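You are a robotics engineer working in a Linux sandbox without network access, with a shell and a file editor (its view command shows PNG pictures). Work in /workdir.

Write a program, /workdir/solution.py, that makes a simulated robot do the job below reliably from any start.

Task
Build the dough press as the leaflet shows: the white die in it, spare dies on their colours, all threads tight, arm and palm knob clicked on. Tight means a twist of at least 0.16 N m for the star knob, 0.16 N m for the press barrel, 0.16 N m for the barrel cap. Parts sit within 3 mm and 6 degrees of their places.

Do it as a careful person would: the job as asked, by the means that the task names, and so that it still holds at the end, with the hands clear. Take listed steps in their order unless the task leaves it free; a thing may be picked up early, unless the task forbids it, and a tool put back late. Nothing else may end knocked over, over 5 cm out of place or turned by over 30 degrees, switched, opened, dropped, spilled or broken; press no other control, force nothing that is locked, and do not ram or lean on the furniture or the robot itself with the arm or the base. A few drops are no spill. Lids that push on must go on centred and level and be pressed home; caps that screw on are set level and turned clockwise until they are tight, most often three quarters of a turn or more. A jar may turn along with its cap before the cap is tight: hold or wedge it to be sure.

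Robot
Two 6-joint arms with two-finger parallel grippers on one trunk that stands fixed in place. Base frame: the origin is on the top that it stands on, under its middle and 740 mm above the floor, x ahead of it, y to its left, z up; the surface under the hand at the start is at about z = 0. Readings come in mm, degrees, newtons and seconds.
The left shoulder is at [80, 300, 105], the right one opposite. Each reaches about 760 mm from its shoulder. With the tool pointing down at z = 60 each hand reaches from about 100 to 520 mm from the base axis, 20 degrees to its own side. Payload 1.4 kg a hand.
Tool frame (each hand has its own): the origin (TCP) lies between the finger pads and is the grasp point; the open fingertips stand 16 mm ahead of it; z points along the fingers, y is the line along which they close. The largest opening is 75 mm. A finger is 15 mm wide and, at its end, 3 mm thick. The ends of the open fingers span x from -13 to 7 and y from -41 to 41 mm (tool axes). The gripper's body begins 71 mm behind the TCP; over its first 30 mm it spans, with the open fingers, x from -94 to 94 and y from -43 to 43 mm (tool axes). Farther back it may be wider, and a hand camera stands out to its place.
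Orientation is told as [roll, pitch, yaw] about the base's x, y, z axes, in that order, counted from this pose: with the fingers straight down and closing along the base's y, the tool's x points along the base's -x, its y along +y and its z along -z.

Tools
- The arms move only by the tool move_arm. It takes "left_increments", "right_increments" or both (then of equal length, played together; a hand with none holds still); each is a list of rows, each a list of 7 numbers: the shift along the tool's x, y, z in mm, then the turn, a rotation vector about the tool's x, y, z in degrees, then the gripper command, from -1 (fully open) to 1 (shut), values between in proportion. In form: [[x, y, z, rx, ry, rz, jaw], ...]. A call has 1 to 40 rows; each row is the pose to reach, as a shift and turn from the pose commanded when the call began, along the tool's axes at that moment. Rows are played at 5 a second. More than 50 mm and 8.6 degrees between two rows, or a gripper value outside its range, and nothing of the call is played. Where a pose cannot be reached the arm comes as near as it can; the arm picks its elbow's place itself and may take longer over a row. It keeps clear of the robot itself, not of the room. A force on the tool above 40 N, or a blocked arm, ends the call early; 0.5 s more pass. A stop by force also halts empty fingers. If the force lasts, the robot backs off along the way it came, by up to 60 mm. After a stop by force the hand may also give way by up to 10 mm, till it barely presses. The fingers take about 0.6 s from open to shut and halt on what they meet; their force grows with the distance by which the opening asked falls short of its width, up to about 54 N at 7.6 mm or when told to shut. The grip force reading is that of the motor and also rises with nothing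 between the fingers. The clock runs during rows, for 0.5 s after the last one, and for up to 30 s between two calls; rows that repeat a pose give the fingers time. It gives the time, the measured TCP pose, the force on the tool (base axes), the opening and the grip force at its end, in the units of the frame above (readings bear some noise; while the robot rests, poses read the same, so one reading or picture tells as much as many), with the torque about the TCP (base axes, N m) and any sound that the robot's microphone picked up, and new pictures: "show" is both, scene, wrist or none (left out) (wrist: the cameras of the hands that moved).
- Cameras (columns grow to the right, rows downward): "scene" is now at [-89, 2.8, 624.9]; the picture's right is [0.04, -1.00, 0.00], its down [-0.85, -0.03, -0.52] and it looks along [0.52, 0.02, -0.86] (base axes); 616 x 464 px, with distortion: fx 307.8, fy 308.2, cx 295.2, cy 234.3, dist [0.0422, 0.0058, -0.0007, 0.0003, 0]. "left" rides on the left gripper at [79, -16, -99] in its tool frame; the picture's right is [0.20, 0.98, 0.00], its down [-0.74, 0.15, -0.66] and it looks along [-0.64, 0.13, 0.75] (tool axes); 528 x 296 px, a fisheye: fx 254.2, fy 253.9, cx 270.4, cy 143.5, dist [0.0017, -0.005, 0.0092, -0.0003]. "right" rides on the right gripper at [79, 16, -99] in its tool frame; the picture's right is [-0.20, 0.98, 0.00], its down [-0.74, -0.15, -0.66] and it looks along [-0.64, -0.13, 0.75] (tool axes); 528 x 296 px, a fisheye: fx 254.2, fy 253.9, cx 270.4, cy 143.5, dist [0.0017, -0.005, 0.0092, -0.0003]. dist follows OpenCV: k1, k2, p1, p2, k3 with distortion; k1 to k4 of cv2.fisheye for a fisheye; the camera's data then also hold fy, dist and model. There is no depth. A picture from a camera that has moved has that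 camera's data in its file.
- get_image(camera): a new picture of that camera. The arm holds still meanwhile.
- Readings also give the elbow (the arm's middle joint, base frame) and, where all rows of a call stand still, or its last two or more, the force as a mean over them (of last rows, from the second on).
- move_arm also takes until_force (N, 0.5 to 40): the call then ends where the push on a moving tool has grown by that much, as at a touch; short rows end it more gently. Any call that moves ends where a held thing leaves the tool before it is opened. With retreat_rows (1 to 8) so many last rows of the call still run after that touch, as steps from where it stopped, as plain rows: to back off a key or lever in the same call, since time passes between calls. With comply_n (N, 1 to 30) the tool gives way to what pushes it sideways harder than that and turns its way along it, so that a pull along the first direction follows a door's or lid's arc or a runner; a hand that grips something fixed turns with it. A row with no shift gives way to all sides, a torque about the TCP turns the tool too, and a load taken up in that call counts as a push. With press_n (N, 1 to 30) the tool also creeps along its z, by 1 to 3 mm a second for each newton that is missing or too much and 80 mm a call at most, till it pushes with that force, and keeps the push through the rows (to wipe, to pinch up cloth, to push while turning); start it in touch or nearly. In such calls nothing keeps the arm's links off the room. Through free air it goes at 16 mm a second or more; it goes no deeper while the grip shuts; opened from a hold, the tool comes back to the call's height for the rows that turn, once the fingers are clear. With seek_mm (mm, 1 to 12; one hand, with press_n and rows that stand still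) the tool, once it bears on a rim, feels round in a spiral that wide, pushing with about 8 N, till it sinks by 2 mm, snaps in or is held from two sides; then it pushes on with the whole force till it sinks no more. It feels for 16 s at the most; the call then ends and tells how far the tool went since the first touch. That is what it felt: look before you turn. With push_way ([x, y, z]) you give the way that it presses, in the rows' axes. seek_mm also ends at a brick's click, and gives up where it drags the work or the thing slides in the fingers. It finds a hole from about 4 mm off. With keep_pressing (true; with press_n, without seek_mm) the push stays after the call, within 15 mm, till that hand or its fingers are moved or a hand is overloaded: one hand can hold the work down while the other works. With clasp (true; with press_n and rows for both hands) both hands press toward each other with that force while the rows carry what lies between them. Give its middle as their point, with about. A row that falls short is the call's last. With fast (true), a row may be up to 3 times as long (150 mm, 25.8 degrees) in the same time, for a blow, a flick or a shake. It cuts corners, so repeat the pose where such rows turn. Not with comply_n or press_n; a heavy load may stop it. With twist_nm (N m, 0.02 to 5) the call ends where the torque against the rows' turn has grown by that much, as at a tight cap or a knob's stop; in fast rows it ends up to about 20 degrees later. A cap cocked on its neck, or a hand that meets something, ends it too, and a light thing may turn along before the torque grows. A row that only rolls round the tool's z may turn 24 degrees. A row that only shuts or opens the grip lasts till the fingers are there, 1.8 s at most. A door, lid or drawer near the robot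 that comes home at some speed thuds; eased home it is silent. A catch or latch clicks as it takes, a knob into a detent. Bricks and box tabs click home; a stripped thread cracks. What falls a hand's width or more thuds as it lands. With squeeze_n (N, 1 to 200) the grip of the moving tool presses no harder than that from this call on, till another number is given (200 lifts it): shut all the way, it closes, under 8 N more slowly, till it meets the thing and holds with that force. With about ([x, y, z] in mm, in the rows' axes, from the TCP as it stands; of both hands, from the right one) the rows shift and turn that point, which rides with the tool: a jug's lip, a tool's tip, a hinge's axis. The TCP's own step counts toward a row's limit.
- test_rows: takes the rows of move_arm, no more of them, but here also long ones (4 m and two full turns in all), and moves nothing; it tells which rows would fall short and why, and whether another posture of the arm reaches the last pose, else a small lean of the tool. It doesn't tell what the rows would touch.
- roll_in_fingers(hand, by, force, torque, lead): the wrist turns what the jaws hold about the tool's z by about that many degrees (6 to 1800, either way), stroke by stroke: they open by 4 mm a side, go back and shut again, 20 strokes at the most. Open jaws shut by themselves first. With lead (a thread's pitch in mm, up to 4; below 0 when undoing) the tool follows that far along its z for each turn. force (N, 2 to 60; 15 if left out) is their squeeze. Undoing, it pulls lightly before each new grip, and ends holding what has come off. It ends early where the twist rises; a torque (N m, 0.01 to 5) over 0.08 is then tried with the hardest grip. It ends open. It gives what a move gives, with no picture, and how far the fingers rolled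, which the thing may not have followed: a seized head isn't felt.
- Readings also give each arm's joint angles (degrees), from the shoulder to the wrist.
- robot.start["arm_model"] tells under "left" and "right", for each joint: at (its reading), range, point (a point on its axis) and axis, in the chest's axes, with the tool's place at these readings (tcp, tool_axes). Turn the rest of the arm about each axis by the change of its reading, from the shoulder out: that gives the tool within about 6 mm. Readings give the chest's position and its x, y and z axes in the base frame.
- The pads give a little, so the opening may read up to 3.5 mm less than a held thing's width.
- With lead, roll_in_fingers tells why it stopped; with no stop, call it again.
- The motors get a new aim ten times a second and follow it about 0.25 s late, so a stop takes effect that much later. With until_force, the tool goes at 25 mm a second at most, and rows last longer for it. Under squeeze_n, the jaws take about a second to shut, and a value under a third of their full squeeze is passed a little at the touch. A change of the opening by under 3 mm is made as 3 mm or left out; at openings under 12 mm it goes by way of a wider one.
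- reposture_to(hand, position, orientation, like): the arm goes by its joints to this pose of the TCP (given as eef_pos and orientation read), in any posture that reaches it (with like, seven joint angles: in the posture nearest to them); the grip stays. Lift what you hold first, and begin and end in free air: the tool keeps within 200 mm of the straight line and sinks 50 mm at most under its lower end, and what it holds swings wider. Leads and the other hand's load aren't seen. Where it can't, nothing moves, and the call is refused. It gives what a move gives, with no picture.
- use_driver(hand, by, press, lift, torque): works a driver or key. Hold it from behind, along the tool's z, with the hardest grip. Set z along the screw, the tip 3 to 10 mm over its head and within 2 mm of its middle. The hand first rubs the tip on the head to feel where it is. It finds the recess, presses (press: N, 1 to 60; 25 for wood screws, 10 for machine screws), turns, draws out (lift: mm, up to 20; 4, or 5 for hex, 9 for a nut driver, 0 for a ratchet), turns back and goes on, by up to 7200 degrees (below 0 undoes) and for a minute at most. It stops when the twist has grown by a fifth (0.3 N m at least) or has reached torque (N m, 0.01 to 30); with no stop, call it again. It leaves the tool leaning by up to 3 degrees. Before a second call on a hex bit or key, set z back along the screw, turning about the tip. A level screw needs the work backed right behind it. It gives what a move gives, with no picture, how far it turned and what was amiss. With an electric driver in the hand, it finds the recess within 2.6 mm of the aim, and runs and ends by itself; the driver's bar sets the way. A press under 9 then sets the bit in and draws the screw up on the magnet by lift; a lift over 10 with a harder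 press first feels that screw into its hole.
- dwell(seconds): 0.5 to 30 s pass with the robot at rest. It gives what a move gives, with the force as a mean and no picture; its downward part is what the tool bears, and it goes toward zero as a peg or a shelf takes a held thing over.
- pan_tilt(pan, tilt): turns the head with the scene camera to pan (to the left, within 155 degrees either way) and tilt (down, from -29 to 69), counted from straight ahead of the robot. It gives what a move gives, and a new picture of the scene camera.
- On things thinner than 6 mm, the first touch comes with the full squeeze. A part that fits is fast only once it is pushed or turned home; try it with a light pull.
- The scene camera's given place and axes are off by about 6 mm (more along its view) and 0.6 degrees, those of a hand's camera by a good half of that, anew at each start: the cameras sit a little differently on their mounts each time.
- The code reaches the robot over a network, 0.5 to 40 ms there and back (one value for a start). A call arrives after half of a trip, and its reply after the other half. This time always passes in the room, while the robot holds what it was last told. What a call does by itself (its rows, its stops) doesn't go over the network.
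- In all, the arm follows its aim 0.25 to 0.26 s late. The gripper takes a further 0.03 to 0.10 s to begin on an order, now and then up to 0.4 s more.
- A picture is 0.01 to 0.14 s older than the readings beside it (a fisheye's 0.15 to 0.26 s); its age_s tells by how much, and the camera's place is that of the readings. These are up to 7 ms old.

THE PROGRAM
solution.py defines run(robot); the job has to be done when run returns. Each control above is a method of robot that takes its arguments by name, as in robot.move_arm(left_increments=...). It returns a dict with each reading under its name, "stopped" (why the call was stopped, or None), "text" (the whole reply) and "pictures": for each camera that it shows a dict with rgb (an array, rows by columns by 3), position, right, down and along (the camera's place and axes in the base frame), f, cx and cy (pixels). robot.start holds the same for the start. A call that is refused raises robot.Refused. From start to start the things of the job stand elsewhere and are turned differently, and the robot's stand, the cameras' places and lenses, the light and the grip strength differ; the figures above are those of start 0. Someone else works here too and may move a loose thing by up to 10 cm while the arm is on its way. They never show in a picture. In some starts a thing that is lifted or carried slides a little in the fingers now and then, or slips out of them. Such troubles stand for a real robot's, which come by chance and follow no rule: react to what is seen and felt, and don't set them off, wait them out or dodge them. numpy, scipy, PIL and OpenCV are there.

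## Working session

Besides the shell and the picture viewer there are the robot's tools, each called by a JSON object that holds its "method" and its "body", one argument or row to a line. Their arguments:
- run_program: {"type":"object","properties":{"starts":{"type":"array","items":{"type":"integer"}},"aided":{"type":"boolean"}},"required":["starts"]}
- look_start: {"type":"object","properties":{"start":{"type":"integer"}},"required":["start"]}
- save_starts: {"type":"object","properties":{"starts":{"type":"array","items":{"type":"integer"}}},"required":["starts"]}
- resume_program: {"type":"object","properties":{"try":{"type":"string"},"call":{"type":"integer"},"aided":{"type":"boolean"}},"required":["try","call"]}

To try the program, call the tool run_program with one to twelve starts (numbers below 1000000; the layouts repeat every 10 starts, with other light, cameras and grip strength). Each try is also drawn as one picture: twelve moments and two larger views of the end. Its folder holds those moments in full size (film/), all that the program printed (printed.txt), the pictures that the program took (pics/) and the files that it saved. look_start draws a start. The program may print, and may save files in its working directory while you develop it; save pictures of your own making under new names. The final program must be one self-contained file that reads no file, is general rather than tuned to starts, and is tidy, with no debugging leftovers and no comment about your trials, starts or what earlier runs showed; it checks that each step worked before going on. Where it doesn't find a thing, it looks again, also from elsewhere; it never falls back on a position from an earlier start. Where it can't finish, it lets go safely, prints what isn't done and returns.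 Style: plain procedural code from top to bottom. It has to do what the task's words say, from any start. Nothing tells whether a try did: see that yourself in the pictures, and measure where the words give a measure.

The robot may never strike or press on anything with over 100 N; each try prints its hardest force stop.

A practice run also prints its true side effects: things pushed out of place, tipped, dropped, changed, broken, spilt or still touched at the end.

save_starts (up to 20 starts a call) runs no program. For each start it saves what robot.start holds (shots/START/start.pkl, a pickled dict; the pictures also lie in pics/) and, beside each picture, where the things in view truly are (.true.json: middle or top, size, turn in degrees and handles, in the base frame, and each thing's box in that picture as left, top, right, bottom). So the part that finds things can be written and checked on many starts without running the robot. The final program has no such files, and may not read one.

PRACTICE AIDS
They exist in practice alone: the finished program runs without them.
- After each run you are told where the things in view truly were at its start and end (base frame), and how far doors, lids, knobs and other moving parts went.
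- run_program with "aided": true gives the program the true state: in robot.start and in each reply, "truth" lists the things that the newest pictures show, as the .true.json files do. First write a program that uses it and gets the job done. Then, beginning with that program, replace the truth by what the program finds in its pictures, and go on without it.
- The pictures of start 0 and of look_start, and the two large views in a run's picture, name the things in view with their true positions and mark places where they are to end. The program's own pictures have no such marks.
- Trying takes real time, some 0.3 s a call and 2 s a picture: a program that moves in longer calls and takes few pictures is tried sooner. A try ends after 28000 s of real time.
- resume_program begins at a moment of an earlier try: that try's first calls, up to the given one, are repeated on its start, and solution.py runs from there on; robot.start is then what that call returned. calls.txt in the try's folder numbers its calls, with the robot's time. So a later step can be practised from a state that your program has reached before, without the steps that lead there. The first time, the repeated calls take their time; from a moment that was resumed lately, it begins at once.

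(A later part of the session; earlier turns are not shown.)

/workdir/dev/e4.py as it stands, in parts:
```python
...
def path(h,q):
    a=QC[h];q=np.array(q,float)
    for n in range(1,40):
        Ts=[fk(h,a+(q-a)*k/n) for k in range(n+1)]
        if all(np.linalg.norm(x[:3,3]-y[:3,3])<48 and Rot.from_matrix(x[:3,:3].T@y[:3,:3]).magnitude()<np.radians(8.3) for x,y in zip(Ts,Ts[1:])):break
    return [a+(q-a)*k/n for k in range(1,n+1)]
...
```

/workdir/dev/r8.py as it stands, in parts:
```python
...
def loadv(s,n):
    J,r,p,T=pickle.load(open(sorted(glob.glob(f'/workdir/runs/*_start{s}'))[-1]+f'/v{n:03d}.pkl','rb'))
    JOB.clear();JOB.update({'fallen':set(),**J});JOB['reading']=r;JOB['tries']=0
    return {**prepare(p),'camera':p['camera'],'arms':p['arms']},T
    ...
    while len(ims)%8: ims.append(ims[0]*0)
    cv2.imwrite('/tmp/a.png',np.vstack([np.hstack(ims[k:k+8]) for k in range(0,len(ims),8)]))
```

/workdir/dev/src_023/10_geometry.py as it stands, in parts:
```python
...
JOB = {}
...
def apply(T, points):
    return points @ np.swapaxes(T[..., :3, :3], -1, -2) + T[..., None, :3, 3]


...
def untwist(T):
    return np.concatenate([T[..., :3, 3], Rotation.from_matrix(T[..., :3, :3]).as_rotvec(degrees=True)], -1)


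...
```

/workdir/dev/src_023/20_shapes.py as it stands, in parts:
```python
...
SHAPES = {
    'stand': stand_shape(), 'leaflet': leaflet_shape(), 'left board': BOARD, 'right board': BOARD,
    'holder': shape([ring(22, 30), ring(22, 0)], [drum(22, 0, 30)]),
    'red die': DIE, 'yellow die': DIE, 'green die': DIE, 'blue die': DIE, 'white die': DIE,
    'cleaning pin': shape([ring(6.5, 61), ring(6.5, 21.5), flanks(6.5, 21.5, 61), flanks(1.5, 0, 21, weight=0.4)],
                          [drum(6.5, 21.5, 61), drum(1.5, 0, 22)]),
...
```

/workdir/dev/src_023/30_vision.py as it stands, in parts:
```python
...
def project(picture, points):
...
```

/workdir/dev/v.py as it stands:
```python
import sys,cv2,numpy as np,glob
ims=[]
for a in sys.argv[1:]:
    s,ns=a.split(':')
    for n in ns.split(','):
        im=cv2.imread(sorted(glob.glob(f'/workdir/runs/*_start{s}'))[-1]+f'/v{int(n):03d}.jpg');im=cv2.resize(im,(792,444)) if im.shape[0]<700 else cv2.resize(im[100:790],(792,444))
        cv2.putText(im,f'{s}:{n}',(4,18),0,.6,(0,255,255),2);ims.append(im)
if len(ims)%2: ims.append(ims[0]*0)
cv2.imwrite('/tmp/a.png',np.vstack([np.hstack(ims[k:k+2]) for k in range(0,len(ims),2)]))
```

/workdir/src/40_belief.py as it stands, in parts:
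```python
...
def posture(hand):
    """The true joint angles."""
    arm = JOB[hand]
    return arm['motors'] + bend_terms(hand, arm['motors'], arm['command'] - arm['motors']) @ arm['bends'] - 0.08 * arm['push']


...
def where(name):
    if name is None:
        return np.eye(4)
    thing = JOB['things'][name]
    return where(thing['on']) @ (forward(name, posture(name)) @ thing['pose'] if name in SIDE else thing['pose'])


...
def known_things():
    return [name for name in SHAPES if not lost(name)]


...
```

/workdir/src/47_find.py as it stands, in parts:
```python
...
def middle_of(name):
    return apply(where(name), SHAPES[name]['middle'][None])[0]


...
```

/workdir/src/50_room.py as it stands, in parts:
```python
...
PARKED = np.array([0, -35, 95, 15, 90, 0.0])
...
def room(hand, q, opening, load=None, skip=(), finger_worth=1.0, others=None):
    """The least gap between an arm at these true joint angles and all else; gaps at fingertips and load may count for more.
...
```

```bash
cd /workdir; grep -v "^\[[0-9]* [0-9]*s\]    \(move\|repo\|pan_\)" runs/024_start245/log.txt | sed -n 1,200p | cut -c1-190 | grep -n "spot\|STUDY\|TROUBLE\|SCAN\|want\|plan" | cut -d: -f2- | head -90
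```

```text
[0 0s] spot left left  True m 0.91 n 96 s 2.1 d [ 4.9  0.4  2.  -0.2  0.2  0.1] 
[0 0s] spot right right True m 0.92 n 96 s 0.4 d [ 1.1 -0.4 -1.7  0.1 -0.2 -0. ] 
[0 0s] SCAN scene camera {'stand': array([222.5,  88.9,  64.3])}
[0 0s] SCAN scene camera {'leaflet': array([490.5,  97.8, 132.6]), 'left board': array([245.1, 371.6,   8. ]), 'right board': array([ 256.2, -204.5,    8. ])}
[5 10s] spot stand scene True m 0.82 n 862 s 4.3 d [ 3.   1.6 -1.2 -0.1 -0.1  0. ] err [-4.1 -2.4 -0.1] tilt 0/0
[5 10s] SCAN scene camera {'red die': [-4.0, -4.0], 'yellow die': [-3.0, -3.0], 'green die': [-4.0, -4.0], 'blue die': [-3.0, -6.0], 'cleaning pin': [-2.0, -3.0], 'drip cup': [-5.0, -2.0], '
[6 24s] spot stand scene True m 0.82 n 864 s 1.7 d [-0.4  0.2 -0.2 -0.1  0.1  0. ] err [-1.7 -0.9 -0.1] tilt 0/0
[8 29s] spot stand right True m 0.77 n 773 s 0.9 d [-10.2  -5.2   9.4  -0.4   2.7   1.6] err [-1.7 -1.1 -0.1] tilt 0/0
[8 29s] spot right board right True m 0.71 n 39 s 1.3 d [ 1.1 -1.  -0.4  0.1 -0.   0.3] err [-4.8 -1.3 -0. ] tilt 0/0
[10 33s] spot stand right True m 0.82 n 822 s 0.7 d [-1.9  0.1  0.7 -0.1  0.4 -0.2] err [-1.6 -1.  -0.1] tilt 0/0
[10 33s] spot right board right True m 0.88 n 52 s 0.6 d [-0.2  0.1 -0.6  0.   0.1 -0. ] 
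[13 42s] spot stand left  True m 0.85 n 454 s 1.2 d [ 1.7 -2.   2.3 -2.5 -0.9  1.1] err [-1.1 -1.1  0. ] tilt 0/0
[13 42s] spot left board left  True m 0.84 n 99 s 4.0 d [ 2.2  2.1  0.1  0.   0.1 -0.2] err [-2.6 -3.1 -0.1] tilt 0/0
[15 46s] spot stand left  True m 0.83 n 644 s 2.7 d [-5.7  0.5  2.1 -1.1 -0.   0.2] err [-0.1 -0.1  0.1] tilt 0/0
[15 46s] spot left board left  True m 0.89 n 70 s 1.5 d [-0.4 -0.3 -0.6  0.  -0.   0.2] 
[16 46s] spot stand scene True m 0.81 n 404 s 0.4 d [-0.1  0.2 -0.  -0.   0.   0. ] err [-0.2 -0.   0.2] tilt 0/0
[16 46s] SCAN scene camera {'drip cup': None}
[16 46s] >> plan red die
[17 46s] << plan red die ('left', 0, 46, None)
[19 54s] spot red die left  True m 0.81 n 68 s 0.8 d [ 2.3 -0.1  0.5 -0.9  0.5  0. ] err [ 1.1 -1.5  0.2] tilt 1/0
[27 69s] spot stand left  True m 0.78 n 338 s 2.3 d [-1.9  1.5 -0.5 -0.2  0.2  0. ] err [1.1 0.1 0.2] tilt 0/0
[27 69s] spot red die left  True m 0.87 n 51 s 0.7 d [ 0.3 -0.2 -0.3 -0.1 -0.6 -0. ] err [ 1.   0.8 -0.2] tilt 2/2
[28 69s] spot stand right True m 0.71 n 558 s 0.8 d [-0.9  1.   0.5  0.1  0.4 -0.1] err [ 0.8 -0.1  0.2] tilt 0/0
[28 69s] spot red die right True m 0.77 n 53 s 1.9 d [ 0.4 -0.2 -0.6  0.  -0.8 -0. ] err [ 0.9  0.4 -0.6] tilt 2/2
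[28 69s]   == STUDY red die [ 3.3 -0.7 22.1] tilt [-1.8 -1.3] sd [0.44, 0.45, 0.41] red die c=[188.0, 184.0, 41.0] yaw 117.0 tilt 2 (call 28)
[29 72s]       want [-0. -0.  7.] got [-2.2 -1.7  7.3] tilt [0.3 0.1] f 0 lead [-0.4  0.9  0.5 -0.4  0.8 -0.7]
[30 72s] spot stand left  True m 0.78 n 254 s 0.3 d [ 0.2  0.1  0.  -0.1  0.  -0.1] err [ 0.9 -0.   0.2] tilt 0/0
[30 72s] spot red die left  True m 0.88 n 52 s 0.0 d [-0.1 -0.  -0.   0.  -0.   0. ] err [ 0.7 -0.1 -0.5] tilt 0/1
[31 72s] spot stand right True m 0.67 n 542 s 0.3 d [-0.2 -0.   0.  -0.   0.1  0. ] err [ 0.9 -0.   0.2] tilt 0/0
[31 72s] spot red die right True m 0.72 n 43 s 0.7 d [-0.2  0.2  0.5  0.1 -0.   0. ] err [ 0.7  0.1 -0.2] tilt 0/1
[31 72s]   == STUDY red die [-2.6 -1.9  7.5] tilt [ 0.3 -0. ] sd [0.4, 0.39, 0.34] red die c=[187.0, 190.0, 26.0] yaw 118.0 tilt 1 (call 31)
[32 74s]       want [ 0. -0.  6.] got [-0.6  0.6  7. ] tilt [0.5 0.1] f 0 lead [-0.4  0.4 -0.8 -0.9 -0.5 -0.7]
[33 74s]       want [ 0. -0.  6.] got [2.6 3.1 8.6] tilt [-0.6 -0.5] f 0 lead [ 0.2 -0.5  0.9 -0.8 -0.5 -0.2]
[34 77s]       want [ 0.   0.  -0.5] got [1.7 1.7 4. ] tilt [-0.2 -0.5] f [ 0.   0.  -0.3] lead [ 0.1  1.   1.8 -1.6 -0.8  0.4]
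[35 77s] spot stand left  True m 0.79 n 258 s 0.4 d [-0.  -0.3 -0.2 -0.1  0.1 -0.1] err [0.8 0.  0.2] tilt 0/0
[35 77s] spot red die left  True m 0.85 n 52 s 1.4 d [-0.   0.1  0.1 -0.5 -0.1 -0. ] err [ 1.6  0.1 -0.6] tilt 1/1
[36 77s] spot stand right True m 0.68 n 524 s 0.1 d [-0.1 -0.1  0.  -0.   0.   0. ] err [0.8 0.1 0.2] tilt 0/0
[36 77s] spot red die right True m 0.65 n 44 s 0.2 d [ 0.  -0.2 -0.1  0.  -0.   0. ] err [ 1.6  0.  -0.7] tilt 1/1
[36 77s]   == STUDY red die [1.8 1.9 4. ] tilt [-0.7 -0.3] sd [0.36, 0.36, 0.32] red die c=[190.0, 186.0, 23.0] yaw 118.0 tilt 1 (call 36)
[37 80s]       want [0. 0. 2.] got [-0.3  2.4  4. ] tilt [ 0.1 -0.9] f [-0.6  0.5 -1. ] lead [ 0.2  1.5  1.9  1.9 -0.4  0.4]
[38 80s] spot stand right True m 0.67 n 520 s 0.2 d [-0.1  0.1 -0.  -0.   0.  -0. ] err [0.8 0.  0.2] tilt 0/0
[38 80s] spot red die right True m 0.61 n 44 s 0.3 d [-0.  -0.2 -0.1 -0.  -0.1  0. ] err [ 1.8  1.9 -0.8] tilt 1/1
[38 80s]   == STUDY red die [-0.2  2.3  3.9] tilt [-0. -1.] sd [0.51, 0.43, 0.34] red die c=[190.0, 186.0, 23.0] yaw 118.0 tilt 1 (call 38)
[39 82s]       want [-1.1  1.   1.9] got [-0.2  1.6  3.7] tilt [ 0.1 -0.8] f [-0.9  0.6 -1. ] lead [-0.8  1.8  1.9  2.1 -1.7 -0.5]
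[40 82s] spot stand right True m 0.67 n 512 s 0.2 d [-0.   0.1  0.2  0.   0.  -0. ] err [0.9 0.  0.2] tilt 0/0
[40 82s] spot red die right True m 0.65 n 44 s 0.8 d [-0.1 -0.2 -0.1 -0.1 -0.3  0. ] err [ 0.9  1.8 -1.2] tilt 1/1
[40 82s]   == STUDY red die [-0.1  1.4  3.6] tilt [-0.2 -1. ] sd [0.57, 0.5, 0.33] red die c=[190.0, 186.0, 23.0] yaw 117.0 tilt 1 (call 40)
[41 84s]       want [ 1.1 -1.   1.6] got [0.2 1.3 4.1] tilt [ 0.7 -0. ] f [-1.  -0.5 -1. ] lead [ 0.3  1.1 -0.1  0.1 -2.9  0.6]
[42 84s] spot stand right True m 0.67 n 518 s 0.2 d [ 0.   0.1  0.1 -0.   0.  -0. ] err [ 0.9 -0.   0.2] tilt 0/0
[42 84s] spot red die right True m 0.67 n 43 s 0.1 d [ 0.   0.   0.1 -0.1 -0.  -0. ] err [ 1.   1.4 -0.6] tilt 1/1
[42 84s]   == STUDY red die [0.2 1.3 4.1] tilt [ 0.6 -0. ] sd [0.63, 0.52, 0.34] red die c=[190.0, 186.0, 23.0] yaw 118.0 tilt 1 (call 42)
[43 87s]       want [-0.6  1.5  2.1] got [-1.1 -2.   3.1] tilt [0.1 0.6] f [ 0.3  1.5 -1. ] lead [-0.5 -0.4  0.9  0.5 -0.1 -0.7]
[44 87s] spot stand left  True m 0.76 n 254 s 0.6 d [-0.1 -0.2 -0.1 -0.1  0.  -0. ] err [0.8 0.  0.2] tilt 0/0
[44 87s] spot red die left  True m 0.85 n 53 s 1.4 d [ 0.   0.3  0.2 -0.6 -0.1 -0. ] err [ 1.1  0.8 -0.5] tilt 1/2
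[45 87s] spot stand right True m 0.65 n 509 s 0.2 d [-0.   0.1  0.1  0.   0.  -0. ] err [ 0.8 -0.   0.2] tilt 0/0
[45 87s] spot red die right True m 0.71 n 42 s 0.2 d [-0.   0.1  0.2  0.   0.  -0. ] err [ 1.1  0.8 -0.4] tilt 1/2
[45 87s]   == STUDY red die [-1.2 -1.5  3.4] tilt [-0.4  0.9] sd [0.35, 0.34, 0.31] red die c=[187.0, 188.0, 22.0] yaw 118.0 tilt 2 (call 45)
[46 89s]       want [ 1.9 -0.8  1.4] got [-0.4 -0.5  1.3] tilt [ 0.4 -0.1] f [ 0.4 -1.6 -1. ] lead [ 0.3  0.6  0.2 -2.9 -0.2 -0.1]
[47 89s] spot stand right True m 0.66 n 493 s 0.1 d [-0.1 -0.  -0.   0.   0.   0. ] err [ 0.8 -0.   0.2] tilt 0/0
[47 89s] spot red die right True m 0.60 n 25 s 0.3 d [-0.   0.   0.   0.   0.1 -0. ] err [ 1.1  0.9 -0.4] tilt 0/1
[47 89s]   == STUDY red die [-0.4 -0.5  1.3] tilt [ 0.5 -0. ] sd [0.47, 0.44, 0.35] red die c=[188.0, 187.0, 20.0] yaw 118.0 tilt 1 (call 47)
[48 91s]       want [ 0.  -0.  -1.5] got [-0.1  0.3  0.5] tilt [-0.  -0.3] f 0 lead [-0.2 -0.4  0.6 -1.1 -0.7 -0.8]
[51 94s] spot stand left  True m 0.80 n 354 s 0.4 d [-0.2 -0.4 -0.3 -0.1  0.1 -0. ] err [0.8 0.  0.2] tilt 0/0
[51 94s] spot red die left  True m 0.87 n 67 s 0.1 d [-0.3  0.4  0.3  0.1 -0.1 -0. ] err [0.8 1.2 1. ] tilt 0/0
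[52 94s] spot stand right True m 0.69 n 501 s 0.0 d [-0.  0. -0.  0.  0. -0.] err [0.8 0.  0.2] tilt 0/0
[52 94s] spot red die right True m 0.92 n 53 s 1.5 d [-0.9  0.1 -3.2 -4.  -2.7  0. ] err [ 0.2  2.4 -2.2] tilt 5/0
[52 94s]   == STUDY red die [-1.2 -0.4 -2.5] tilt [-4.8  0.1] sd [3.13, 2.26, 0.41] red die c=[189.0, 187.0, 18.0] yaw 118.0 tilt 0 (call 52)
[54 99s] spot stand left  True m 0.80 n 660 s 0.9 d [-0.7 -0.1 -0.8  0.   0.2  0.1] err [0.8 0.  0.2] tilt 0/0
[54 99s] spot red die left  True m 0.88 n 65 s 2.6 d [ 2.2 -1.4  1.1  3.1 -0.8  0. ] err [ 0.9 -0.2 -1.1] tilt 4/0
[55 99s] spot stand right True m 0.71 n 483 s 0.1 d [-0.   0.1 -0.  -0.   0.  -0. ] err [0.8 0.  0.2] tilt 0/0
[55 99s] spot red die right True m 0.91 n 51 s 3.2 d [ 0.2 -0.1 -1.1 -2.1  0.2  0. ] err [ 1.2 -0.2 -2. ] tilt 4/0
[56 99s] spot stand scene True m 0.81 n 645 s 0.4 d [-0.   0.1 -0.1 -0.   0.   0. ] err [0.8 0.1 0.2] tilt 0/0
[56 99s] spot red die scene True m 0.89 n 50 s 0.4 d [-0.1  0.2  0.1  0.   0.  -0. ] err [ 1.2 -0.  -2. ] tilt 4/0
[56 99s]   == STUDY red die [ 1.3  0.7 -2.3] tilt [-4.3 -0.9] sd [0.4, 0.39, 0.37] red die c=[189.0, 187.0, 18.0] yaw 118.0 tilt 0 (call 56)
[56 99s] TROUBLE ('red die',) the red die is not in its place
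[64 113s] spot stand scene True m 0.83 n 774 s 0.7 d [-0.1 -0.2 -0.1 -0.   0.   0. ] err [0.7 0.  0.2] tilt 0/0
[65 116s] spot stand scene True m 0.83 n 782 s 0.4 d [ 0.   0.1  0.  -0.   0.   0. ] err [0.7 0.  0.2] tilt 0/0
[65 116s] >> plan red die
[65 116s] TROUBLE ('red die',) found no grip for the red die
[66 121s] spot stand scene True m 0.83 n 775 s 0.6 d [-0.1 -0.1 -0.1 -0.   0.   0. ] err [ 0.6 -0.1  0.2] tilt 0/0
[67 124s] spot stand scene True m 0.83 n 781 s 0.3 d [0. 0. 0. 0. 0. 0.] err [ 0.5 -0.1  0.2] tilt 0/0
[67 124s] >> plan red die
[67 124s] TROUBLE ('red die',) found no grip for the red die
[68 129s] spot stand scene True m 0.84 n 775 s 0.3 d [ 0.  -0.1 -0.  -0.  -0.   0. ] err [ 0.5 -0.1  0.2] tilt 0/0
[69 132s] spot stand scene True m 0.83 n 781 s 0.3 d [ 0.  0. -0.  0.  0.  0.] err [ 0.5 -0.2  0.2] tilt 0/0
[71 137s] spot stand left  True m 0.77 n 321 s 0.1 d [ 0.7 -0.  -0.7 -0.1 -0.1 -0.1] err [ 0.5 -0.2  0.2] tilt 0/0
[71 137s] spot left board left  True m 0.88 n 100 s 1.5 d [ 0.7 -0.1 -0.1  0.1  0.2 -0. ] err [ 0.2 -3.4 -0.2] tilt 0/0
[73 140s] spot stand left  True m 0.84 n 550 s 1.7 d [-0.7 -0.5  1.7  0.1 -0.1  0.2] err [ 0.5 -0.3  0.2] tilt 0/0
[73 140s] spot left board left  True m 0.93 n 70 s 0.5 d [-0.4  0.  -0.1 -0.1  0.   0.1] 
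[76 147s] spot stand right True m 0.82 n 612 s 0.1 d [ 0.5 -0.7 -0.1  0.  -0.  -0.1] err [ 0.5 -0.3  0.2] tilt 0/0
```

```bash
cd /workdir; cat runs/024_start247/log.txt | cut -c1-200 | head -62; cd dev; python3 v.py 247:14,16,22,25
```

```text
[0 0s] spot left left  True m 0.84 n 96 s 1.6 d [-3.4 -2.4  3.6  0.   0.1  0.3] 
[0 0s] spot right right True m 0.92 n 96 s 2.5 d [5.3 0.4 2.3 0.1 0.4 0. ] 
[0 0s] SCAN scene camera {'stand': array([217.8, 105.7,  64.3])}
[0 0s] SCAN scene camera {'leaflet': array([515. , 116.4, 132.7]), 'left board': array([266.7, 382.4,   8. ]), 'right board': array([ 265. , -194.6,    7.9])}
[0 0s] >> survey
[1 3s]    repo l 0  [397.7 294.1 128.2] e [ 0. 25. 73. 82. 89.  1.] F [-0.4, 0.6, 0.5] [0.01, 0.0, 0.03] op 75.0 
[2 5s]    move l 10 {'fast': True} [353.5 305.  499.2] e [ -1. -36.  97.  16.  90.   0.] F [-1.7, -1.5, -2.4] [-0.06, 0.09, -0.01] op 75.0 
[3 6s]    repo r 0  [ 396.  -294.2  125. ] e [ 1. 25. 73. 82. 89.  1.] F [0.3, 0.4, -0.6] [0.0, -0.01, 0.01] op 75.0 
[4 9s]    move r 10 {'fast': True} [ 350.5 -303.9  509.9] e [ -0. -36.  95.  16.  91.   0.] F [-0.6, -1.0, 3.7] [0.04, 0.13, 0.05] op 75.0 
[5 10s]    pan_ r 0 {'pan': 25.0, 'tilt': 58.0} [ 349.8 -301.6  512. ] e [  0. -36.  95.  15.  91.  -0.] F [1.3, 0.2, 3.9] [0.06, 0.09, 0.03] op 75.0 
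[5 10s] spot stand scene True m 0.80 n 864 s 4.0 d [-2.7 -3.3 -1.2  0.   0.1  0. ] err [-1.5  0.8 -0.1] tilt 0/0
[5 10s] SCAN scene camera {'red die': [-4.0, -1.0], 'yellow die': [-4.0, -1.0], 'green die': [-3.0, 0.0], 'blue die': [-4.0, -3.0], 'cleaning pin': [-1.0, 2.0], 'drip cup': [-1.0, -1.0], 'press arm': 
[6 29s]    pan_ r 0 {'pan': -22.0, 'tilt': 60.0} [ 350.7 -301.7  510.4] e [ -0. -36.  95.  15.  91.  -0.] F [0.3, 0.6, 2.9] [0.04, 0.09, 0.02] op 75.0 
[6 29s] spot stand scene True m 0.80 n 861 s 1.3 d [ 0.3  1.7  0.1 -0.1  0.1 -0. ] err [-1.  -1.1 -0.1] tilt 0/0
[6 29s] SCAN scene camera {'palm knob': [3.0, -5.0]}
[7 33s]    pan_ r 0 {'pan': 13.867588351431237, 'tilt': 57.0} [ 350.8 -301.7  510.1] e [ -0. -36.  96.  15.  91.  -0.] F [-0.2, -0.4, 2.2] [0.04, 0.12, 0.02] op 75.0 
[7 33s] spot stand scene True m 0.79 n 864 s 0.5 d [-0.  -0.1 -0.1 -0.1 -0.   0. ] err [-1.  -1.1 -0.1] tilt 0/0
[7 33s] << survey 
[7 33s] >> calibrate right
[7 33s] >> watch right . . . 260
[8 38s]    move r 15 {'fast': True} [236.7 -57.3 141.9] e [32. 17. 92. 79. 53. 17.] F [0.1, -0.5, 0.5] [-0.02, -0.09, 0.09] op 75.0 
[8 38s] << watch right . . . 260 True
[9 38s] spot stand right True m 0.84 n 828 s 6.8 d [13.1 -2.4  1.7 -7.3 -2.5 -4.4] err [-0.9  2.1 -0. ] tilt 0/0
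[9 38s] spot right board right False m 0.50 n 21 s 6.8 d [ 0.  0. -0. -0. -0.  0.] err [ 1.3  4.8 -0. ] tilt 0/0
[9 38s] >> watch right . . right camera 200
[10 42s]    move r 10 {'fast': True} [109.9 149.2 101.2] e [ 84.  32.  68.  70. 111.  69.] F [-0.4, -10.1, -3.1] [-0.02, 0.05, 0.06] op 75.0 
[10 42s] << watch right . . right camera 200 True
[11 42s] spot stand right True m 0.82 n 837 s 8.6 d [ 1.  -4.3 -1.7 -0.1  1.6 -0.2] err [ 0.6  0.7 -0.1] tilt 0/0
[11 42s] spot right board right True m 0.93 n 26 s 1.2 d [-0.3  0.2 -1.1  0.2  0.2  0. ] err [ 3.4  3.6 -0.1] tilt 0/0
[11 42s] << calibrate right 
[11 42s] >> calibrate left
[12 46s]    move r 16 {'fast': True} [ 343.7 -297.1  517.7] e [ -2. -35.  94.  20.  89.   5.] F [-1.1, 1.6, 4.4] [0.08, 0.11, -0.04] op 75.0 
[12 46s] >> watch left . . . 260
[13 50s]    move l 13 {'fast': True} [180.7 185.4 141.2] e [ 27. -21. 118.  80.  85.  48.] F [1.0, 1.6, 2.8] [0.04, -0.12, -0.04] op 75.0 
[13 50s] << watch left . . . 260 True
[14 50s] spot stand left  True m 0.79 n 488 s 17.0 d [-27.6 -21.7 -11.7  -8.8   3.8  -0.6] err [ 1.8  0.  -0. ] tilt 0/0
[14 50s] spot left board left  True m 0.73 n 97 s 3.3 d [ 0.2  0.5 -0.2  0.2  0.5  0.3] err [-1.1 -2.6 -0.1] tilt 0/0
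[14 50s] >> watch left . . left camera 200
[15 52s]    move l 8 {'fast': True} [201.2   6.8  87.2] e [ 58.  13. 102.  72. 100. 101.] F [-2.5, 5.3, -2.1] [0.06, 0.1, -0.05] op 75.0 
[15 52s] << watch left . . left camera 200 True
[16 52s] spot stand left  False m 0.81 n 593 s 24.4 d [ 0. -0. -0.  0.  0. -0.] err [ 1.9 -0.1  0. ] tilt 0/0
[16 52s] TROUBLE ('left',) the left hand does not see the stand where it was
[16 52s] >> withdraw left
[17 53s]    move l 1 {'fast': False} [203.5   8.8  87.4] e [ 57.  13. 102.  72. 100. 101.] F [-1.1, 1.7, -1.9] [-0.07, 0.01, 0.02] op 75.0 
[18 54s]    move l 1 {'fast': False, 'squeeze_n': 200} [203.7   8.5  87.3] e [ 57.  13. 102.  72. 100. 101.] F [0.5, 0.8, -1.4] [-0.03, -0.04, 0.03] op 75.0 
[19 57s]    move l 13 {'fast': True} [335.1 294.4 518.2] e [ -4. -31.  93.  21.  89.  -3.] F [-1.2, -1.8, -4.1] [-0.07, 0.07, 0.07] op 75.0 
[19 57s] << withdraw left 
[19 57s] >> withdraw right
[19 57s] << withdraw right 
[19 57s] >> withdraw left
[19 57s] << withdraw left 
[19 57s] >> withdraw right
[19 57s] << withdraw right 
[19 57s] >> survey
[20 58s]    pan_ r 0 {'pan': 25.0, 'tilt': 58.0} [ 343.9 -298.   516.9] e [ -3. -35.  95.  20.  88.   4.] F [0.3, 2.4, 2.5] [0.06, 0.1, -0.04] op 75.0 
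[20 58s] spot stand scene True m 0.79 n 865 s 1.6 d [-0.4  0.  -0.  -0.  -0.  -0. ] err [ 1.4 -0.1  0. ] tilt 0/0
[21 61s]    pan_ r 0 {'pan': 4.35414252184327, 'tilt': 57.0} [ 343.7 -297.8  516.8] e [ -3. -35.  95.  20.  88.   4.] F [0.0, 2.4, 2.9] [0.09, 0.14, -0.07] op 75.0 
[21 61s] spot stand scene True m 0.80 n 863 s 0.5 d [ 0.  -0.1 -0.  -0.  -0.  -0. ] err [ 1.4 -0.1  0. ] tilt 0/0
[21 61s] << survey 
[21 61s] >> calibrate left
[21 61s] >> watch left . . . 260
[21 61s] << watch left . . . 260 False
```

```bash
cd /workdir; awk '/>> fit_part white die/{f=1} f' runs/024_start248/log.txt | grep -v "spot stand\|spot press arm\|>> \|<< " | cut -c1-250 | head -100
```

```text
[395 674s] SNAP white die
[396 674s]   test every row is in reach
[397 680s]    move r 12 {'fast': True} [ 341.6 -297.8  520.9] e [  1. -36.  95.  15.  90.   2.] F [-0.5, 2.0, -3.7] [-0.12, 0.14, 0.02] op 74.6 
[398 684s]    move l 13 {'fast': True} [415.9 389.9  49.2] e [-14.  23.  94.  54.  90.  -2.] F [-6.6, -1.3, -1.3] [0.02, 0.11, 0.03] op 74.9 
[399 684s] spot white die left  True m 0.83 n 69 s 0.3 d [-0.  -0.6  1.1 -0.1 -0.4  0. ] err [ 0.4 -4.4  0.9] tilt 1/0
[400 686s]    move l 4 {'fast': False} [420.9 387.6  34.1] e [-14.  25.  94.  51.  89.  -3.] F [0.9, -0.1, 2.8] [0.02, 0.1, 0.07] op 66.0 
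[401 687s]    move l 4 {'fast': False} [423.1 392.5  26.3] e [-14.  26.  95.  49.  90.  -3.] F [1.4, 0.2, 2.8] [-0.09, 0.07, 0.01] op 66.0 
[402 688s]    move l 3 {'fast': False} [422.4 390.4  23.8] e [-14.  26.  96.  49.  90.  -3.] F [0.6, -0.3, 3.6] [0.03, 0.1, -0.06] op 66.0 
[403 689s]    move l 2 {'fast': False} [422.8 388.1  22. ] e [-14.  26.  96.  48.  90.  -3.] F [-0.2, 0.3, 2.4] [0.07, 0.09, -0.07] op 66.0 
[404 690s]    move l 1 {'fast': False, 'squeeze_n': 200} [422.7 388.9  21.9] e [-14.  26.  96.  48.  90.  -3.] F [-0.4, 0.7, 2.6] [-0.03, 0.05, -0.08] op 44.2 
[405 692s]    move l 5 {'fast': False} [422.5 388.3  45.6] e [-14.  25.  92.  54.  89.  -3.] F [-1.8, -0.3, -4.3] [0.1, -0.09, -0.02] op 44.2 
[406 697s]    move l 17 {'fast': True} [257.8  67.3 148.5] e [49.  8. 90. 72. 90. -0.] F [-0.2, 0.7, 2.1] [-0.08, -0.01, -0.05] op 44.2 
[407 701s]    move r 14 {'fast': True} [192.4 -90.2 149.2] e [ 24. -38. 148.  19.  36.  12.] F [3.9, -0.8, 1.8] [-0.02, -0.2, -0.04] op 74.6 
[408 701s] spot white die left  True m 0.59 n 53 s 2.9 d [-1.3 -0.7  1.4 -1.2  3.6  0.2] err [-2.3 -1.4  2.7] tilt 3/1
[409 701s] spot white die right True m 0.61 n 56 s 13.6 d [ -5.   -3.4  -6.4   7.2 -13.2  -0. ] err [-8.3  2.2 -3.4] tilt 12/1
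[409 701s]   == STUDY white die [-3.  -7.2 13.2] tilt [ -5.3 -10.1] sd [2.13, 2.88, 0.47] white die c=[261.0, 68.0, 132.0] yaw 44.0 tilt 1 (call 409)
[410 705s]    move l 12 {'fast': False} [271.   64.5 141.9] e [46. 21. 76. 85. 86. -4.] F [-6.4, 5.5, -4.1] [-0.05, -0.08, 0.05] op 44.2 
[410 705s]       want [-0.   0.   7.9] got [-1.  -0.2  8.4] tilt [0.1 0.4] f 0 lead [-0.3  0.7 -0.6  0.4 -0.5 -0.3]
[411 705s] spot white die left  False m 0.56 n 65 s 5.0 d [ 0.  0. -0.  0. -0.  0.] err [-9.6  3.  -1.1] tilt 0/12
[412 705s] spot white die right True m 0.72 n 66 s 11.3 d [ -0.5  -3.  -13.6  -1.8  -1.1   0. ] err [-12.3   2.1 -14.8] tilt 2/12
[412 705s]   == STUDY white die [ 0.9 -3.5 -5.2] tilt [-1.8  1.2] sd [2.37, 3.49, 0.5] white die c=[270.0, 64.0, 125.0] yaw 44.0 tilt 12 (call 412)
[413 707s]    move l 5 {'fast': False} [272.4  63.3 150.8] e [46. 22. 73. 87. 87. -3.] F [-4.2, 5.5, -4.5] [-0.09, -0.02, -0.08] op 44.2 left hand out of reach, approached as far as the arm can: row 4 (row 4: joint 4 at its end (1 is at the shoulder)
[413 707s] TROUBLE ('white die',) the left arm stopped: a pose was out of reach
[414 708s]    move r 1 {'fast': False} [196.2 -90.9 145.1] e [ 24. -37. 148.  19.  36.  12.] F [-2.3, -0.3, -0.1] [-0.1, 0.14, -0.08] op 74.6 
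[415 709s]    move r 1 {'fast': False, 'squeeze_n': 200} [195.  -90.3 144.8] e [ 24. -37. 148.  19.  36.  12.] F [-2.0, -1.3, -1.1] [-0.05, 0.14, -0.09] op 74.6 
[416 712s]    move r 11 {'fast': True} [ 335.6 -301.1  521.7] e [ -1. -37.  95.  15.  88.   3.] F [-1.5, 1.6, -4.4] [0.04, 0.08, 0.11] op 74.6 
[417 713s]    repo l 0  [273.5  63.7 151.1] e [46. 22. 72. 87. 87. -3.] F [-1.0, 1.1, -0.6] [-0.05, 0.0, -0.05] op 44.2 
[418 714s]    move l 1 {'fast': False} [273.9  63.7 151.2] e [46. 22. 72. 87. 87. -3.] F [1.5, -1.1, 0.1] [0.01, 0.02, 0.01] op 44.2 
[419 715s]    move l 3 {'fast': False} [273.2  63.6 151.4] e [46. 22. 72. 87. 87. -3.] F [-2.2, 1.5, -1.7] [0.0, 0.0, 0.02] op 44.2 
[420 718s]    move l 13 {'fast': True} [344.9 309.6 510.4] e [ -1. -36.  95.  17.  90.  -5.] F [0.1, -1.6, 4.5] [-0.03, 0.16, 0.04] op 44.2 
[421 719s]    pan_ r 0 {'pan': 25.0, 'tilt': 58.0} [ 334.2 -303.4  523.7] e [ -1. -37.  95.  15.  89.   2.] F [-0.6, -0.4, -2.9] [0.06, 0.1, 0.07] op 74.6 
[422 722s]    pan_ r 0 {'pan': 3.6729128297973688, 'tilt': 57.0} [ 333.9 -303.4  524.1] e [ -1. -37.  95.  15.  89.   2.] F [-0.2, -0.2, -3.9] [0.03, 0.02, 0.07] op 74.6 
[422 722s] SNAP white die
[423 727s]    move l 15 {'fast': True} [260.   72.3 163.8] e [ 39.   2.  94.  82.  88. 100.] F [-4.4, 4.6, -3.5] [-0.02, -0.04, -0.1] op 44.2 
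[424 730s]    move r 14 {'fast': True} [188.  -91.1 151.5] e [ 24. -39. 147.  20.  35.  11.] F [0.4, -0.5, 2.1] [-0.01, -0.15, -0.04] op 74.6 
[425 730s] spot white die left  True m 0.68 n 66 s 2.8 d [-5.1  0.5  0.6  1.  -6.4  0. ] err [ -4.4 -20.2 -14.1] tilt 6/13
[426 730s] spot white die right True m 0.56 n 70 s 1.7 d [ 0.7  1.9  4.1 -1.7 -3.7 -0. ] err [ -6.  -18.9 -10.1] tilt 10/13
[426 730s]   == STUDY white die [ 8.1 -3.  21.6] tilt [ 6.4 -7.6] sd [3.61, 1.14, 0.79] white die c=[263.0, 77.0, 147.0] yaw 154.0 tilt 13 (call 426)
[427 734s]    move l 10 {'fast': False} [270.5  88.5 146.9] e [31.  4. 98. 79. 78. 92.] F [-1.6, -0.8, 2.1] [0.13, 0.03, 0.04] op 44.2 
[427 734s]       want [0.  0.  7.9] got [-2.7  0.1  6.9] tilt [ 0.5 -0.3] f 0 lead [-0.5  1.1  0.4 -0.5 -1.  -0.7]
[428 734s] spot white die left  False m 0.55 n 59 s 2.6 d [ 0. -0.  0. -0. -0.  0.] err [ -6.9 -19.2  -8.6] tilt 1/21
[429 734s] spot white die right True m 0.94 n 35 s 10.8 d [  2.    0.2 -12.2  -2.    7.2  -0. ] err [ -5.4 -16.7 -20.9] tilt 7/21
[429 734s]   == STUDY white die [-3.8  0.3 -5.4] tilt [-6.4  2.9] sd [5.13, 1.71, 0.44] white die c=[267.0, 88.0, 131.0] yaw 154.0 tilt 21 (call 429)
[430 737s]    move l 5 {'fast': False} [265.7  80.2 159.6] e [36.  5. 92. 85. 85. 97.] F [-4.9, 4.2, -3.6] [-0.1, -0.06, -0.04] op 44.2 
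[430 737s]       want [0.  0.  6.9] got [-2.3  0.7  5.8] tilt [-0.1  0.2] f 0 lead [ 0.5  1.2 -1.6  0.9  0.6  0.6]
[431 738s]    move l 2 {'fast': False} [265.3  77.4 161.3] e [37.  6. 91. 85. 85. 98.] F [-4.8, 5.7, -4.2] [-0.07, -0.06, -0.05] op 44.2 
[431 738s]       want [0.  0.  6.9] got [0.3 0.1 7.2] tilt [0.  0.1] f 0 lead [ 0.5  1.1 -1.4  0.7  0.6  0.5]
[432 740s]    move l 9 {'fast': False} [266.3  78.  152.9] e [37.  6. 93. 83. 86. 98.] F [5.1, -3.0, 2.7] [0.0, 0.12, 0.0] op 44.2 
[432 740s]       want [0.  0.  0.4] got [ 0.2  0.1 -1.4] tilt [0.4 0.1] f [ 0.   0.  -0.3] lead [ 0.3 -0.8  0.6 -0.5  0.5  0.4]
[433 740s] spot white die left  True m 0.63 n 51 s 0.8 d [-1.8 -1.2  0.4  0.  -0.2  0. ] err [ -4.  -16.5 -21.7] tilt 1/14
[434 740s] spot white die right True m 0.84 n 49 s 2.1 d [ 0.1 -0.5 -3.4 -1.8  5.7 -0. ] err [ -3.4 -16.1 -25.1] tilt 5/14
[434 740s]   == STUDY white die [ 2.5  0.4 -4.6] tilt [-4.9  2.3] sd [4.0, 3.7, 0.4] white die c=[265.0, 81.0, 136.0] yaw 155.0 tilt 14 (call 434)
[435 743s]    move l 7 {'fast': False} [263.5  76.8 156.8] e [ 40.   7.  90.  87.  91. 101.] F [-3.7, 5.0, -4.9] [-0.1, -0.01, -0.08] op 44.2 
[435 743s]       want [ 0.  -0.  -1.5] got [-1.2  0.6 -1.2] tilt [-0.1  0.1] f 0 lead [ 0.6  0.9 -1.1  0.6  0.7  0.8]
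[436 744s]    move l 1 {'fast': False, 'squeeze_n': 200} [264.7  76.9 157.3] e [ 40.   7.  90.  87.  91. 102.] F [-3.4, 4.9, -4.8] [-0.1, -0.01, -0.03] op 66.3 
[437 745s]    move l 4 {'fast': False} [264.6  77.9 155.4] e [ 40.   7.  90.  86.  91. 101.] F [3.1, -3.8, 3.1] [0.14, 0.01, 0.04] op 66.3 
[438 745s] spot white die left  True m 0.63 n 52 s 0.7 d [-3.8 -2.1  0.5  0.2  0.2  0. ] err [-0.2 -6.2 -8.2] tilt 0/81
[439 745s] spot white die right False m 0.32 n 51 s 0.2 d [ 0.  0.  0.  0. -0.  0.] err [-0.2 -6.2 -8.2] tilt 0/81
[439 745s]   == STUDY white die [ 3.  -0.3 -0.7] tilt [-0.1  0.4] sd [0.53, 0.43, 0.88] white die c=[261.0, 70.0, 123.0] yaw 162.0 tilt 81 (call 439)
[440 751s]    move l 13 {'fast': True} [206.2  86.2 156.9] e [ 78. -18. 121.  52. 127.  -5.] F [1.4, -3.2, 3.5] [0.05, 0.14, -0.04] op 74.9 
[441 751s] spot white die left  True m 0.73 n 49 s 9.0 d [ 2.3  2.2 -5.  -1.5 -0.   0.1] err [ -0.6  -3.1 -13. ] tilt 1/81
[442 751s] spot white die right True m 0.82 n 23 s 1.8 d [-0.  -0.1 -2.9 -1.9  5.5 -0. ] err [ -0.3  -2.6 -16. ] tilt 6/81
[443 751s] spot white die scene None  d [-0.  0.  0.  0. -0.  0.] err [ -0.3  -2.6 -16. ] tilt 6/81
[443 751s]   == STUDY white die [ 0.  -0.4 -8.5] tilt [-6.4  1.2] sd [4.01, 4.11, 0.43] white die c=[261.0, 70.0, 123.0] yaw 162.0 tilt 81 (call 443)
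[443 751s] TROUBLE ('white die',) the white die is not in its place
[444 753s]    move l 1 {'fast': False} [206.   87.  156.5] e [ 78. -18. 121.  52. 127.  -5.] F [-0.4, 0.5, -0.1] [-0.01, 0.02, 0.01] op 74.9 
[445 753s]    move l 1 {'fast': False, 'squeeze_n': 200} [206.   86.9 156.7] e [ 78. -18. 121.  52. 127.  -5.] F [0.1, 0.7, -0.7] [0.0, -0.01, -0.02] op 74.9 
[446 757s]    move l 11 {'fast': True} [344.7 305.2 514.7] e [ -1. -35.  94.  17.  90.  -5.] F [-0.4, -2.4, -3.1] [0.04, 0.13, 0.12] op 74.9 
[447 758s]    move r 1 {'fast': False} [188.5 -91.8 146.9] e [ 24. -39. 148.  20.  35.  11.] F [-2.3, -0.8, -0.2] [0.0, 0.04, 0.01] op 74.6 
[448 759s]    move r 1 {'fast': False, 'squeeze_n': 200} [187.8 -91.5 146.9] e [ 24. -39. 148.  20.  35.  11.] F [-1.8, -0.7, -1.1] [-0.08, 0.05, 0.01] op 74.6 
[449 762s]    move r 11 {'fast': True} [ 348.1 -297.4  509.1] e [  1. -36.  96.  15.  90.   3.] F [-1.2, 1.3, -4.1] [0.05, 0.15, 0.08] op 74.6 
[450 763s]    pan_ r 0 {'pan': 25.0, 'tilt': 58.0} [ 348.2 -298.6  510.1] e [  1. -36.  96.  15.  91.   2.] F [-1.0, 1.5, -5.0] [0.06, 0.08, 0.04] op 74.6 
[451 766s]    pan_ r 0 {'pan': 3.637927093597499, 'tilt': 57.0} [ 348.  -298.6  510.6] e [  1. -36.  96.  15.  91.   2.] F [-1.3, 1.5, -4.3] [0.06, 0.03, 0.08] op 74.6 
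[451 766s] SNAP white die
[452 770s]    move l 13 {'fast': True} [244.4 112.6 192.1] e [ 16. -14. 114.  65.  54.  53.] F [0.1, 1.8, 1.5] [0.09, -0.15, -0.01] op 74.9 
[453 770s] SCAN left camera {'white die': None}
[454 770s]   test every row is in reach
[455 775s]    move l 10 {'fast': True} [346.2 300.8 512. ] e [ -1. -36.  95.  16.  88.  -3.] F [1.0, -1.4, -3.0] [0.0, 0.12, -0.07] op 74.9 
[456 779s]    move r 16 {'fast': True} [256.2  65.9 155.8] e [63. 30. 57. 77. 96. 13.] F [-1.9, -5.2, -3.3] [0.06, -0.02, 0.06] op 74.6 
[457 779s] spot white die right False m 0.49 n 41 s 4.0 d [ 0. -0.  0.  0.  0. -0.] err [ -0.3  -2.6 -16. ] tilt 6/81
[457 779s] SCAN right camera {'white die': None}
[458 783s]    move r 13 {'fast': True} [ 337.2 -297.7  514. ] e [  2. -37.  95.  17.  92.   2.] F [0.2, 2.3, 4.3] [0.08, 0.12, -0.05] op 74.6 
[459 785s]    pan_ r 0 {'pan': 25.0, 'tilt': 58.0} [ 337.  -297.2  514.7] e [  2. -37.  96.  16.  91.   2.] F [0.5, 2.9, 4.0] [0.04, 0.13, -0.06] op 74.6 
[459 785s] SCAN scene camera {'white die': None}
[460 789s]    pan_ r 0 {'pan': -22.0, 'tilt': 60.0} [ 337.2 -297.3  514.3] e [  2. -37.  96.  16.  91.   2.] F [-1.1, 1.9, 4.2] [0.08, 0.12, -0.06] op 74.6 
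[460 789s] SCAN scene camera {'white die': None}
[461 792s]    pan_ r 0 {'pan': 12.899566266865452, 'tilt': 57.0} [ 337.3 -297.4  513.8] e [  1. -37.  96.  16.  91.   2.] F [-0.5, 2.7, 3.6] [0.09, 0.14, -0.03] op 74.6 
[461 792s] SCAN scene camera {'white die': None}
[462 795s]    pan_ r 0 {'pan': 25.0, 'tilt': 58.0} [ 337.5 -297.5  513.5] e [  2. -37.  96.  16.  91.   2.] F [-0.1, 2.4, 3.2] [0.11, 0.14, -0.05] op 74.6 
[462 795s] SCAN scene camera {'white die': None}
[463 800s]    pan_ r 0 {'pan': -22.0, 'tilt': 60.0} [ 337.7 -297.4  513.2] e [  1. -37.  96.  16.  91.   2.] F [-0.6, 1.7, 4.5] [0.04, 0.13, -0.06] op 74.6 
[463 800s] SCAN scene camera {'white die': None}
[464 803s]    pan_ r 0 {'pan': 12.890667617615847, 'tilt': 57.0} [ 337.7 -297.4  513. ] e [  2. -37.  96.  16.  91.   2.] F [-0.2, 1.6, 2.6] [0.1, 0.12, -0.07] op 74.6 
[464 803s] SCAN scene camera {'white die': None}
[465 808s]    move r 14 {'fast': True} [ 369.4 -110.4  122.1] e [  9.   8. 114.  34.  45.  52.] F [1.0, -2.2, 2.1] [-0.08, -0.1, -0.02] op 74.6 
[466 808s] SCAN right camera {'white die': None}
[467 812s]    move r 11 {'fast': True} [ 339.  -300.4  518.3] e [ -0. -37.  95.  16.  88.   3.] F [0.0, 1.3, -3.7] [0.04, 0.12, 0.08] op 74.6 
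[468 815s]    move l 13 {'fast': True} [365.8 231.3 134.2] e [-3.  9. 97. 65. 60.  1.] F [0.9, -1.9, 1.5] [0.08, -0.09, -0.04] op 74.9 
[469 815s] SCAN left camera {'white die': None}
[470 819s]    move l 10 {'fast': True} [346.8 296.  516. ] e [  1. -35.  94.  16.  89.  -4.] F [0.0, 2.3, -4.2] [-0.02, 0.12, -0.06] op 74.9 
```

```bash
cd /workdir/dev; cat > /tmp/d1.py <<'E'
import sys;sys.path.insert(0,'/workdir/dev')
from r8 import *
for n in (7,14,16,21):
    pic,T=loadv(247,n)
    print(n,JOB['left']['bends'],posture('left')-JOB['left']['motors'],untwist(where('left foot')),room('left',PARKED,75))
    print({k:middle_of(k).round().tolist() for k in known_things() if k in T and norm(middle_of(k)[:2]-T[k]['centre'][:2])>15})
print(JOB['right']['bends'])
E
python3 /tmp/d1.py
```

```text
7 [ 0.    0.    0.    0.    0.    0.    0.    0.8   0.8   3.    4.    0.   -0.22 -0.04 -0.03 -0.04 -0.14 -0.12] [-0.08  0.13  0.3   0.51 -0.08  0.11] [0. 0. 0. 0. 0. 0.] 60.0
{'leaflet': [508.0, 108.0, 133.0]}
14 [ 0.    0.    0.    0.    0.    0.    0.    0.8   0.8   3.    4.    0.   -0.22 -0.04 -0.03 -0.04 -0.14 -0.12] [-0.19  0.13  0.16 -0.06  0.23 -0.12] [0. 0. 0. 0. 0. 0.] 60.0
{'leaflet': [509.0, 114.0, 133.0]}
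16 [ 4.17 -5.    1.68 -5.44  0.86  4.41  0.    0.47  1.    2.9   4.03  0.   -0.22 -0.04 -0.03 -0.04 -0.14 -0.12] [ 3.97 -4.9   1.94 -5.44  0.76  4.29] [-0.71 -0.31 -6.64  0.54 -1.51 -0.  ] 60.0
{'leaflet': [511.0, 112.0, 133.0]}
21 [ 4.2  -5.06  1.72 -5.41  0.85  4.41  0.    0.47  1.    2.9   4.03  0.   -0.22 -0.04 -0.03 -0.04 -0.14 -0.12] [ 4.12 -4.93  2.09 -4.91  0.91  4.52] [-0.72 -0.31 -6.64  0.53 -1.53 -0.  ] 60.0
{'leaflet': [510.0, 112.0, 133.0]}
[ 1.99 -0.59  0.42 -4.19  1.27 -3.97  0.    0.41  0.2   1.9   3.72  0.   -0.22 -0.04 -0.01 -0.03 -0.14 -0.12]
```

```bash
cd /workdir/dev; cat > vz.py <<'E'
"""vz.py name 248:408,409 ... zoomed crops around a part's true place (raw and with fits)"""
from r8 import *
name=sys.argv[1];ims=[]
for a in sys.argv[2:]:
    s,ns=a.split(':')
    for n in map(int,ns.split(',')):
        pic,T=loadv(s,n);t=T[name];c=apply(inv(where(pic['camera'])),np.array([t['centre']],float));u=project(pic,c)[0]
        w=int(min(250,4.2*SHAPES[name]['size']*pic['f']/norm(c)));Z=390
        im=cv2.resize(cv2.getRectSubPix(np.ascontiguousarray(pic['rgb'][...,::-1]),(w,w),tuple(map(float,u))),(Z,Z),interpolation=cv2.INTER_CUBIC)
        j=cv2.imread(sorted(glob.glob(f'/workdir/runs/*_start{s}'))[-1]+f'/v{n:03d}.jpg');fl=pic['model']=='fisheye'
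        j=cv2.resize(cv2.getRectSubPix(j[::-1,::-1].copy() if fl else j,(2*w,2*w),tuple(map(float,2*u+.5))),(Z,Z),interpolation=cv2.INTER_CUBIC)
        o=[x[::-1,::-1].copy() if fl else x for x in (im,j)];cv2.putText(o[0],'%s:%d'%(s,n),(3,15),0,.55,(0,0,255),2);ims+=o
while len(ims)%4: ims.append(ims[0]*0)
cv2.imwrite('/tmp/a.png',np.vstack([np.hstack(ims[k:k+4]) for k in range(0,len(ims),4)]))
E
python3 vz.py "white die" 248:408,409,411,412,426,439
```

```text
(no output)
```

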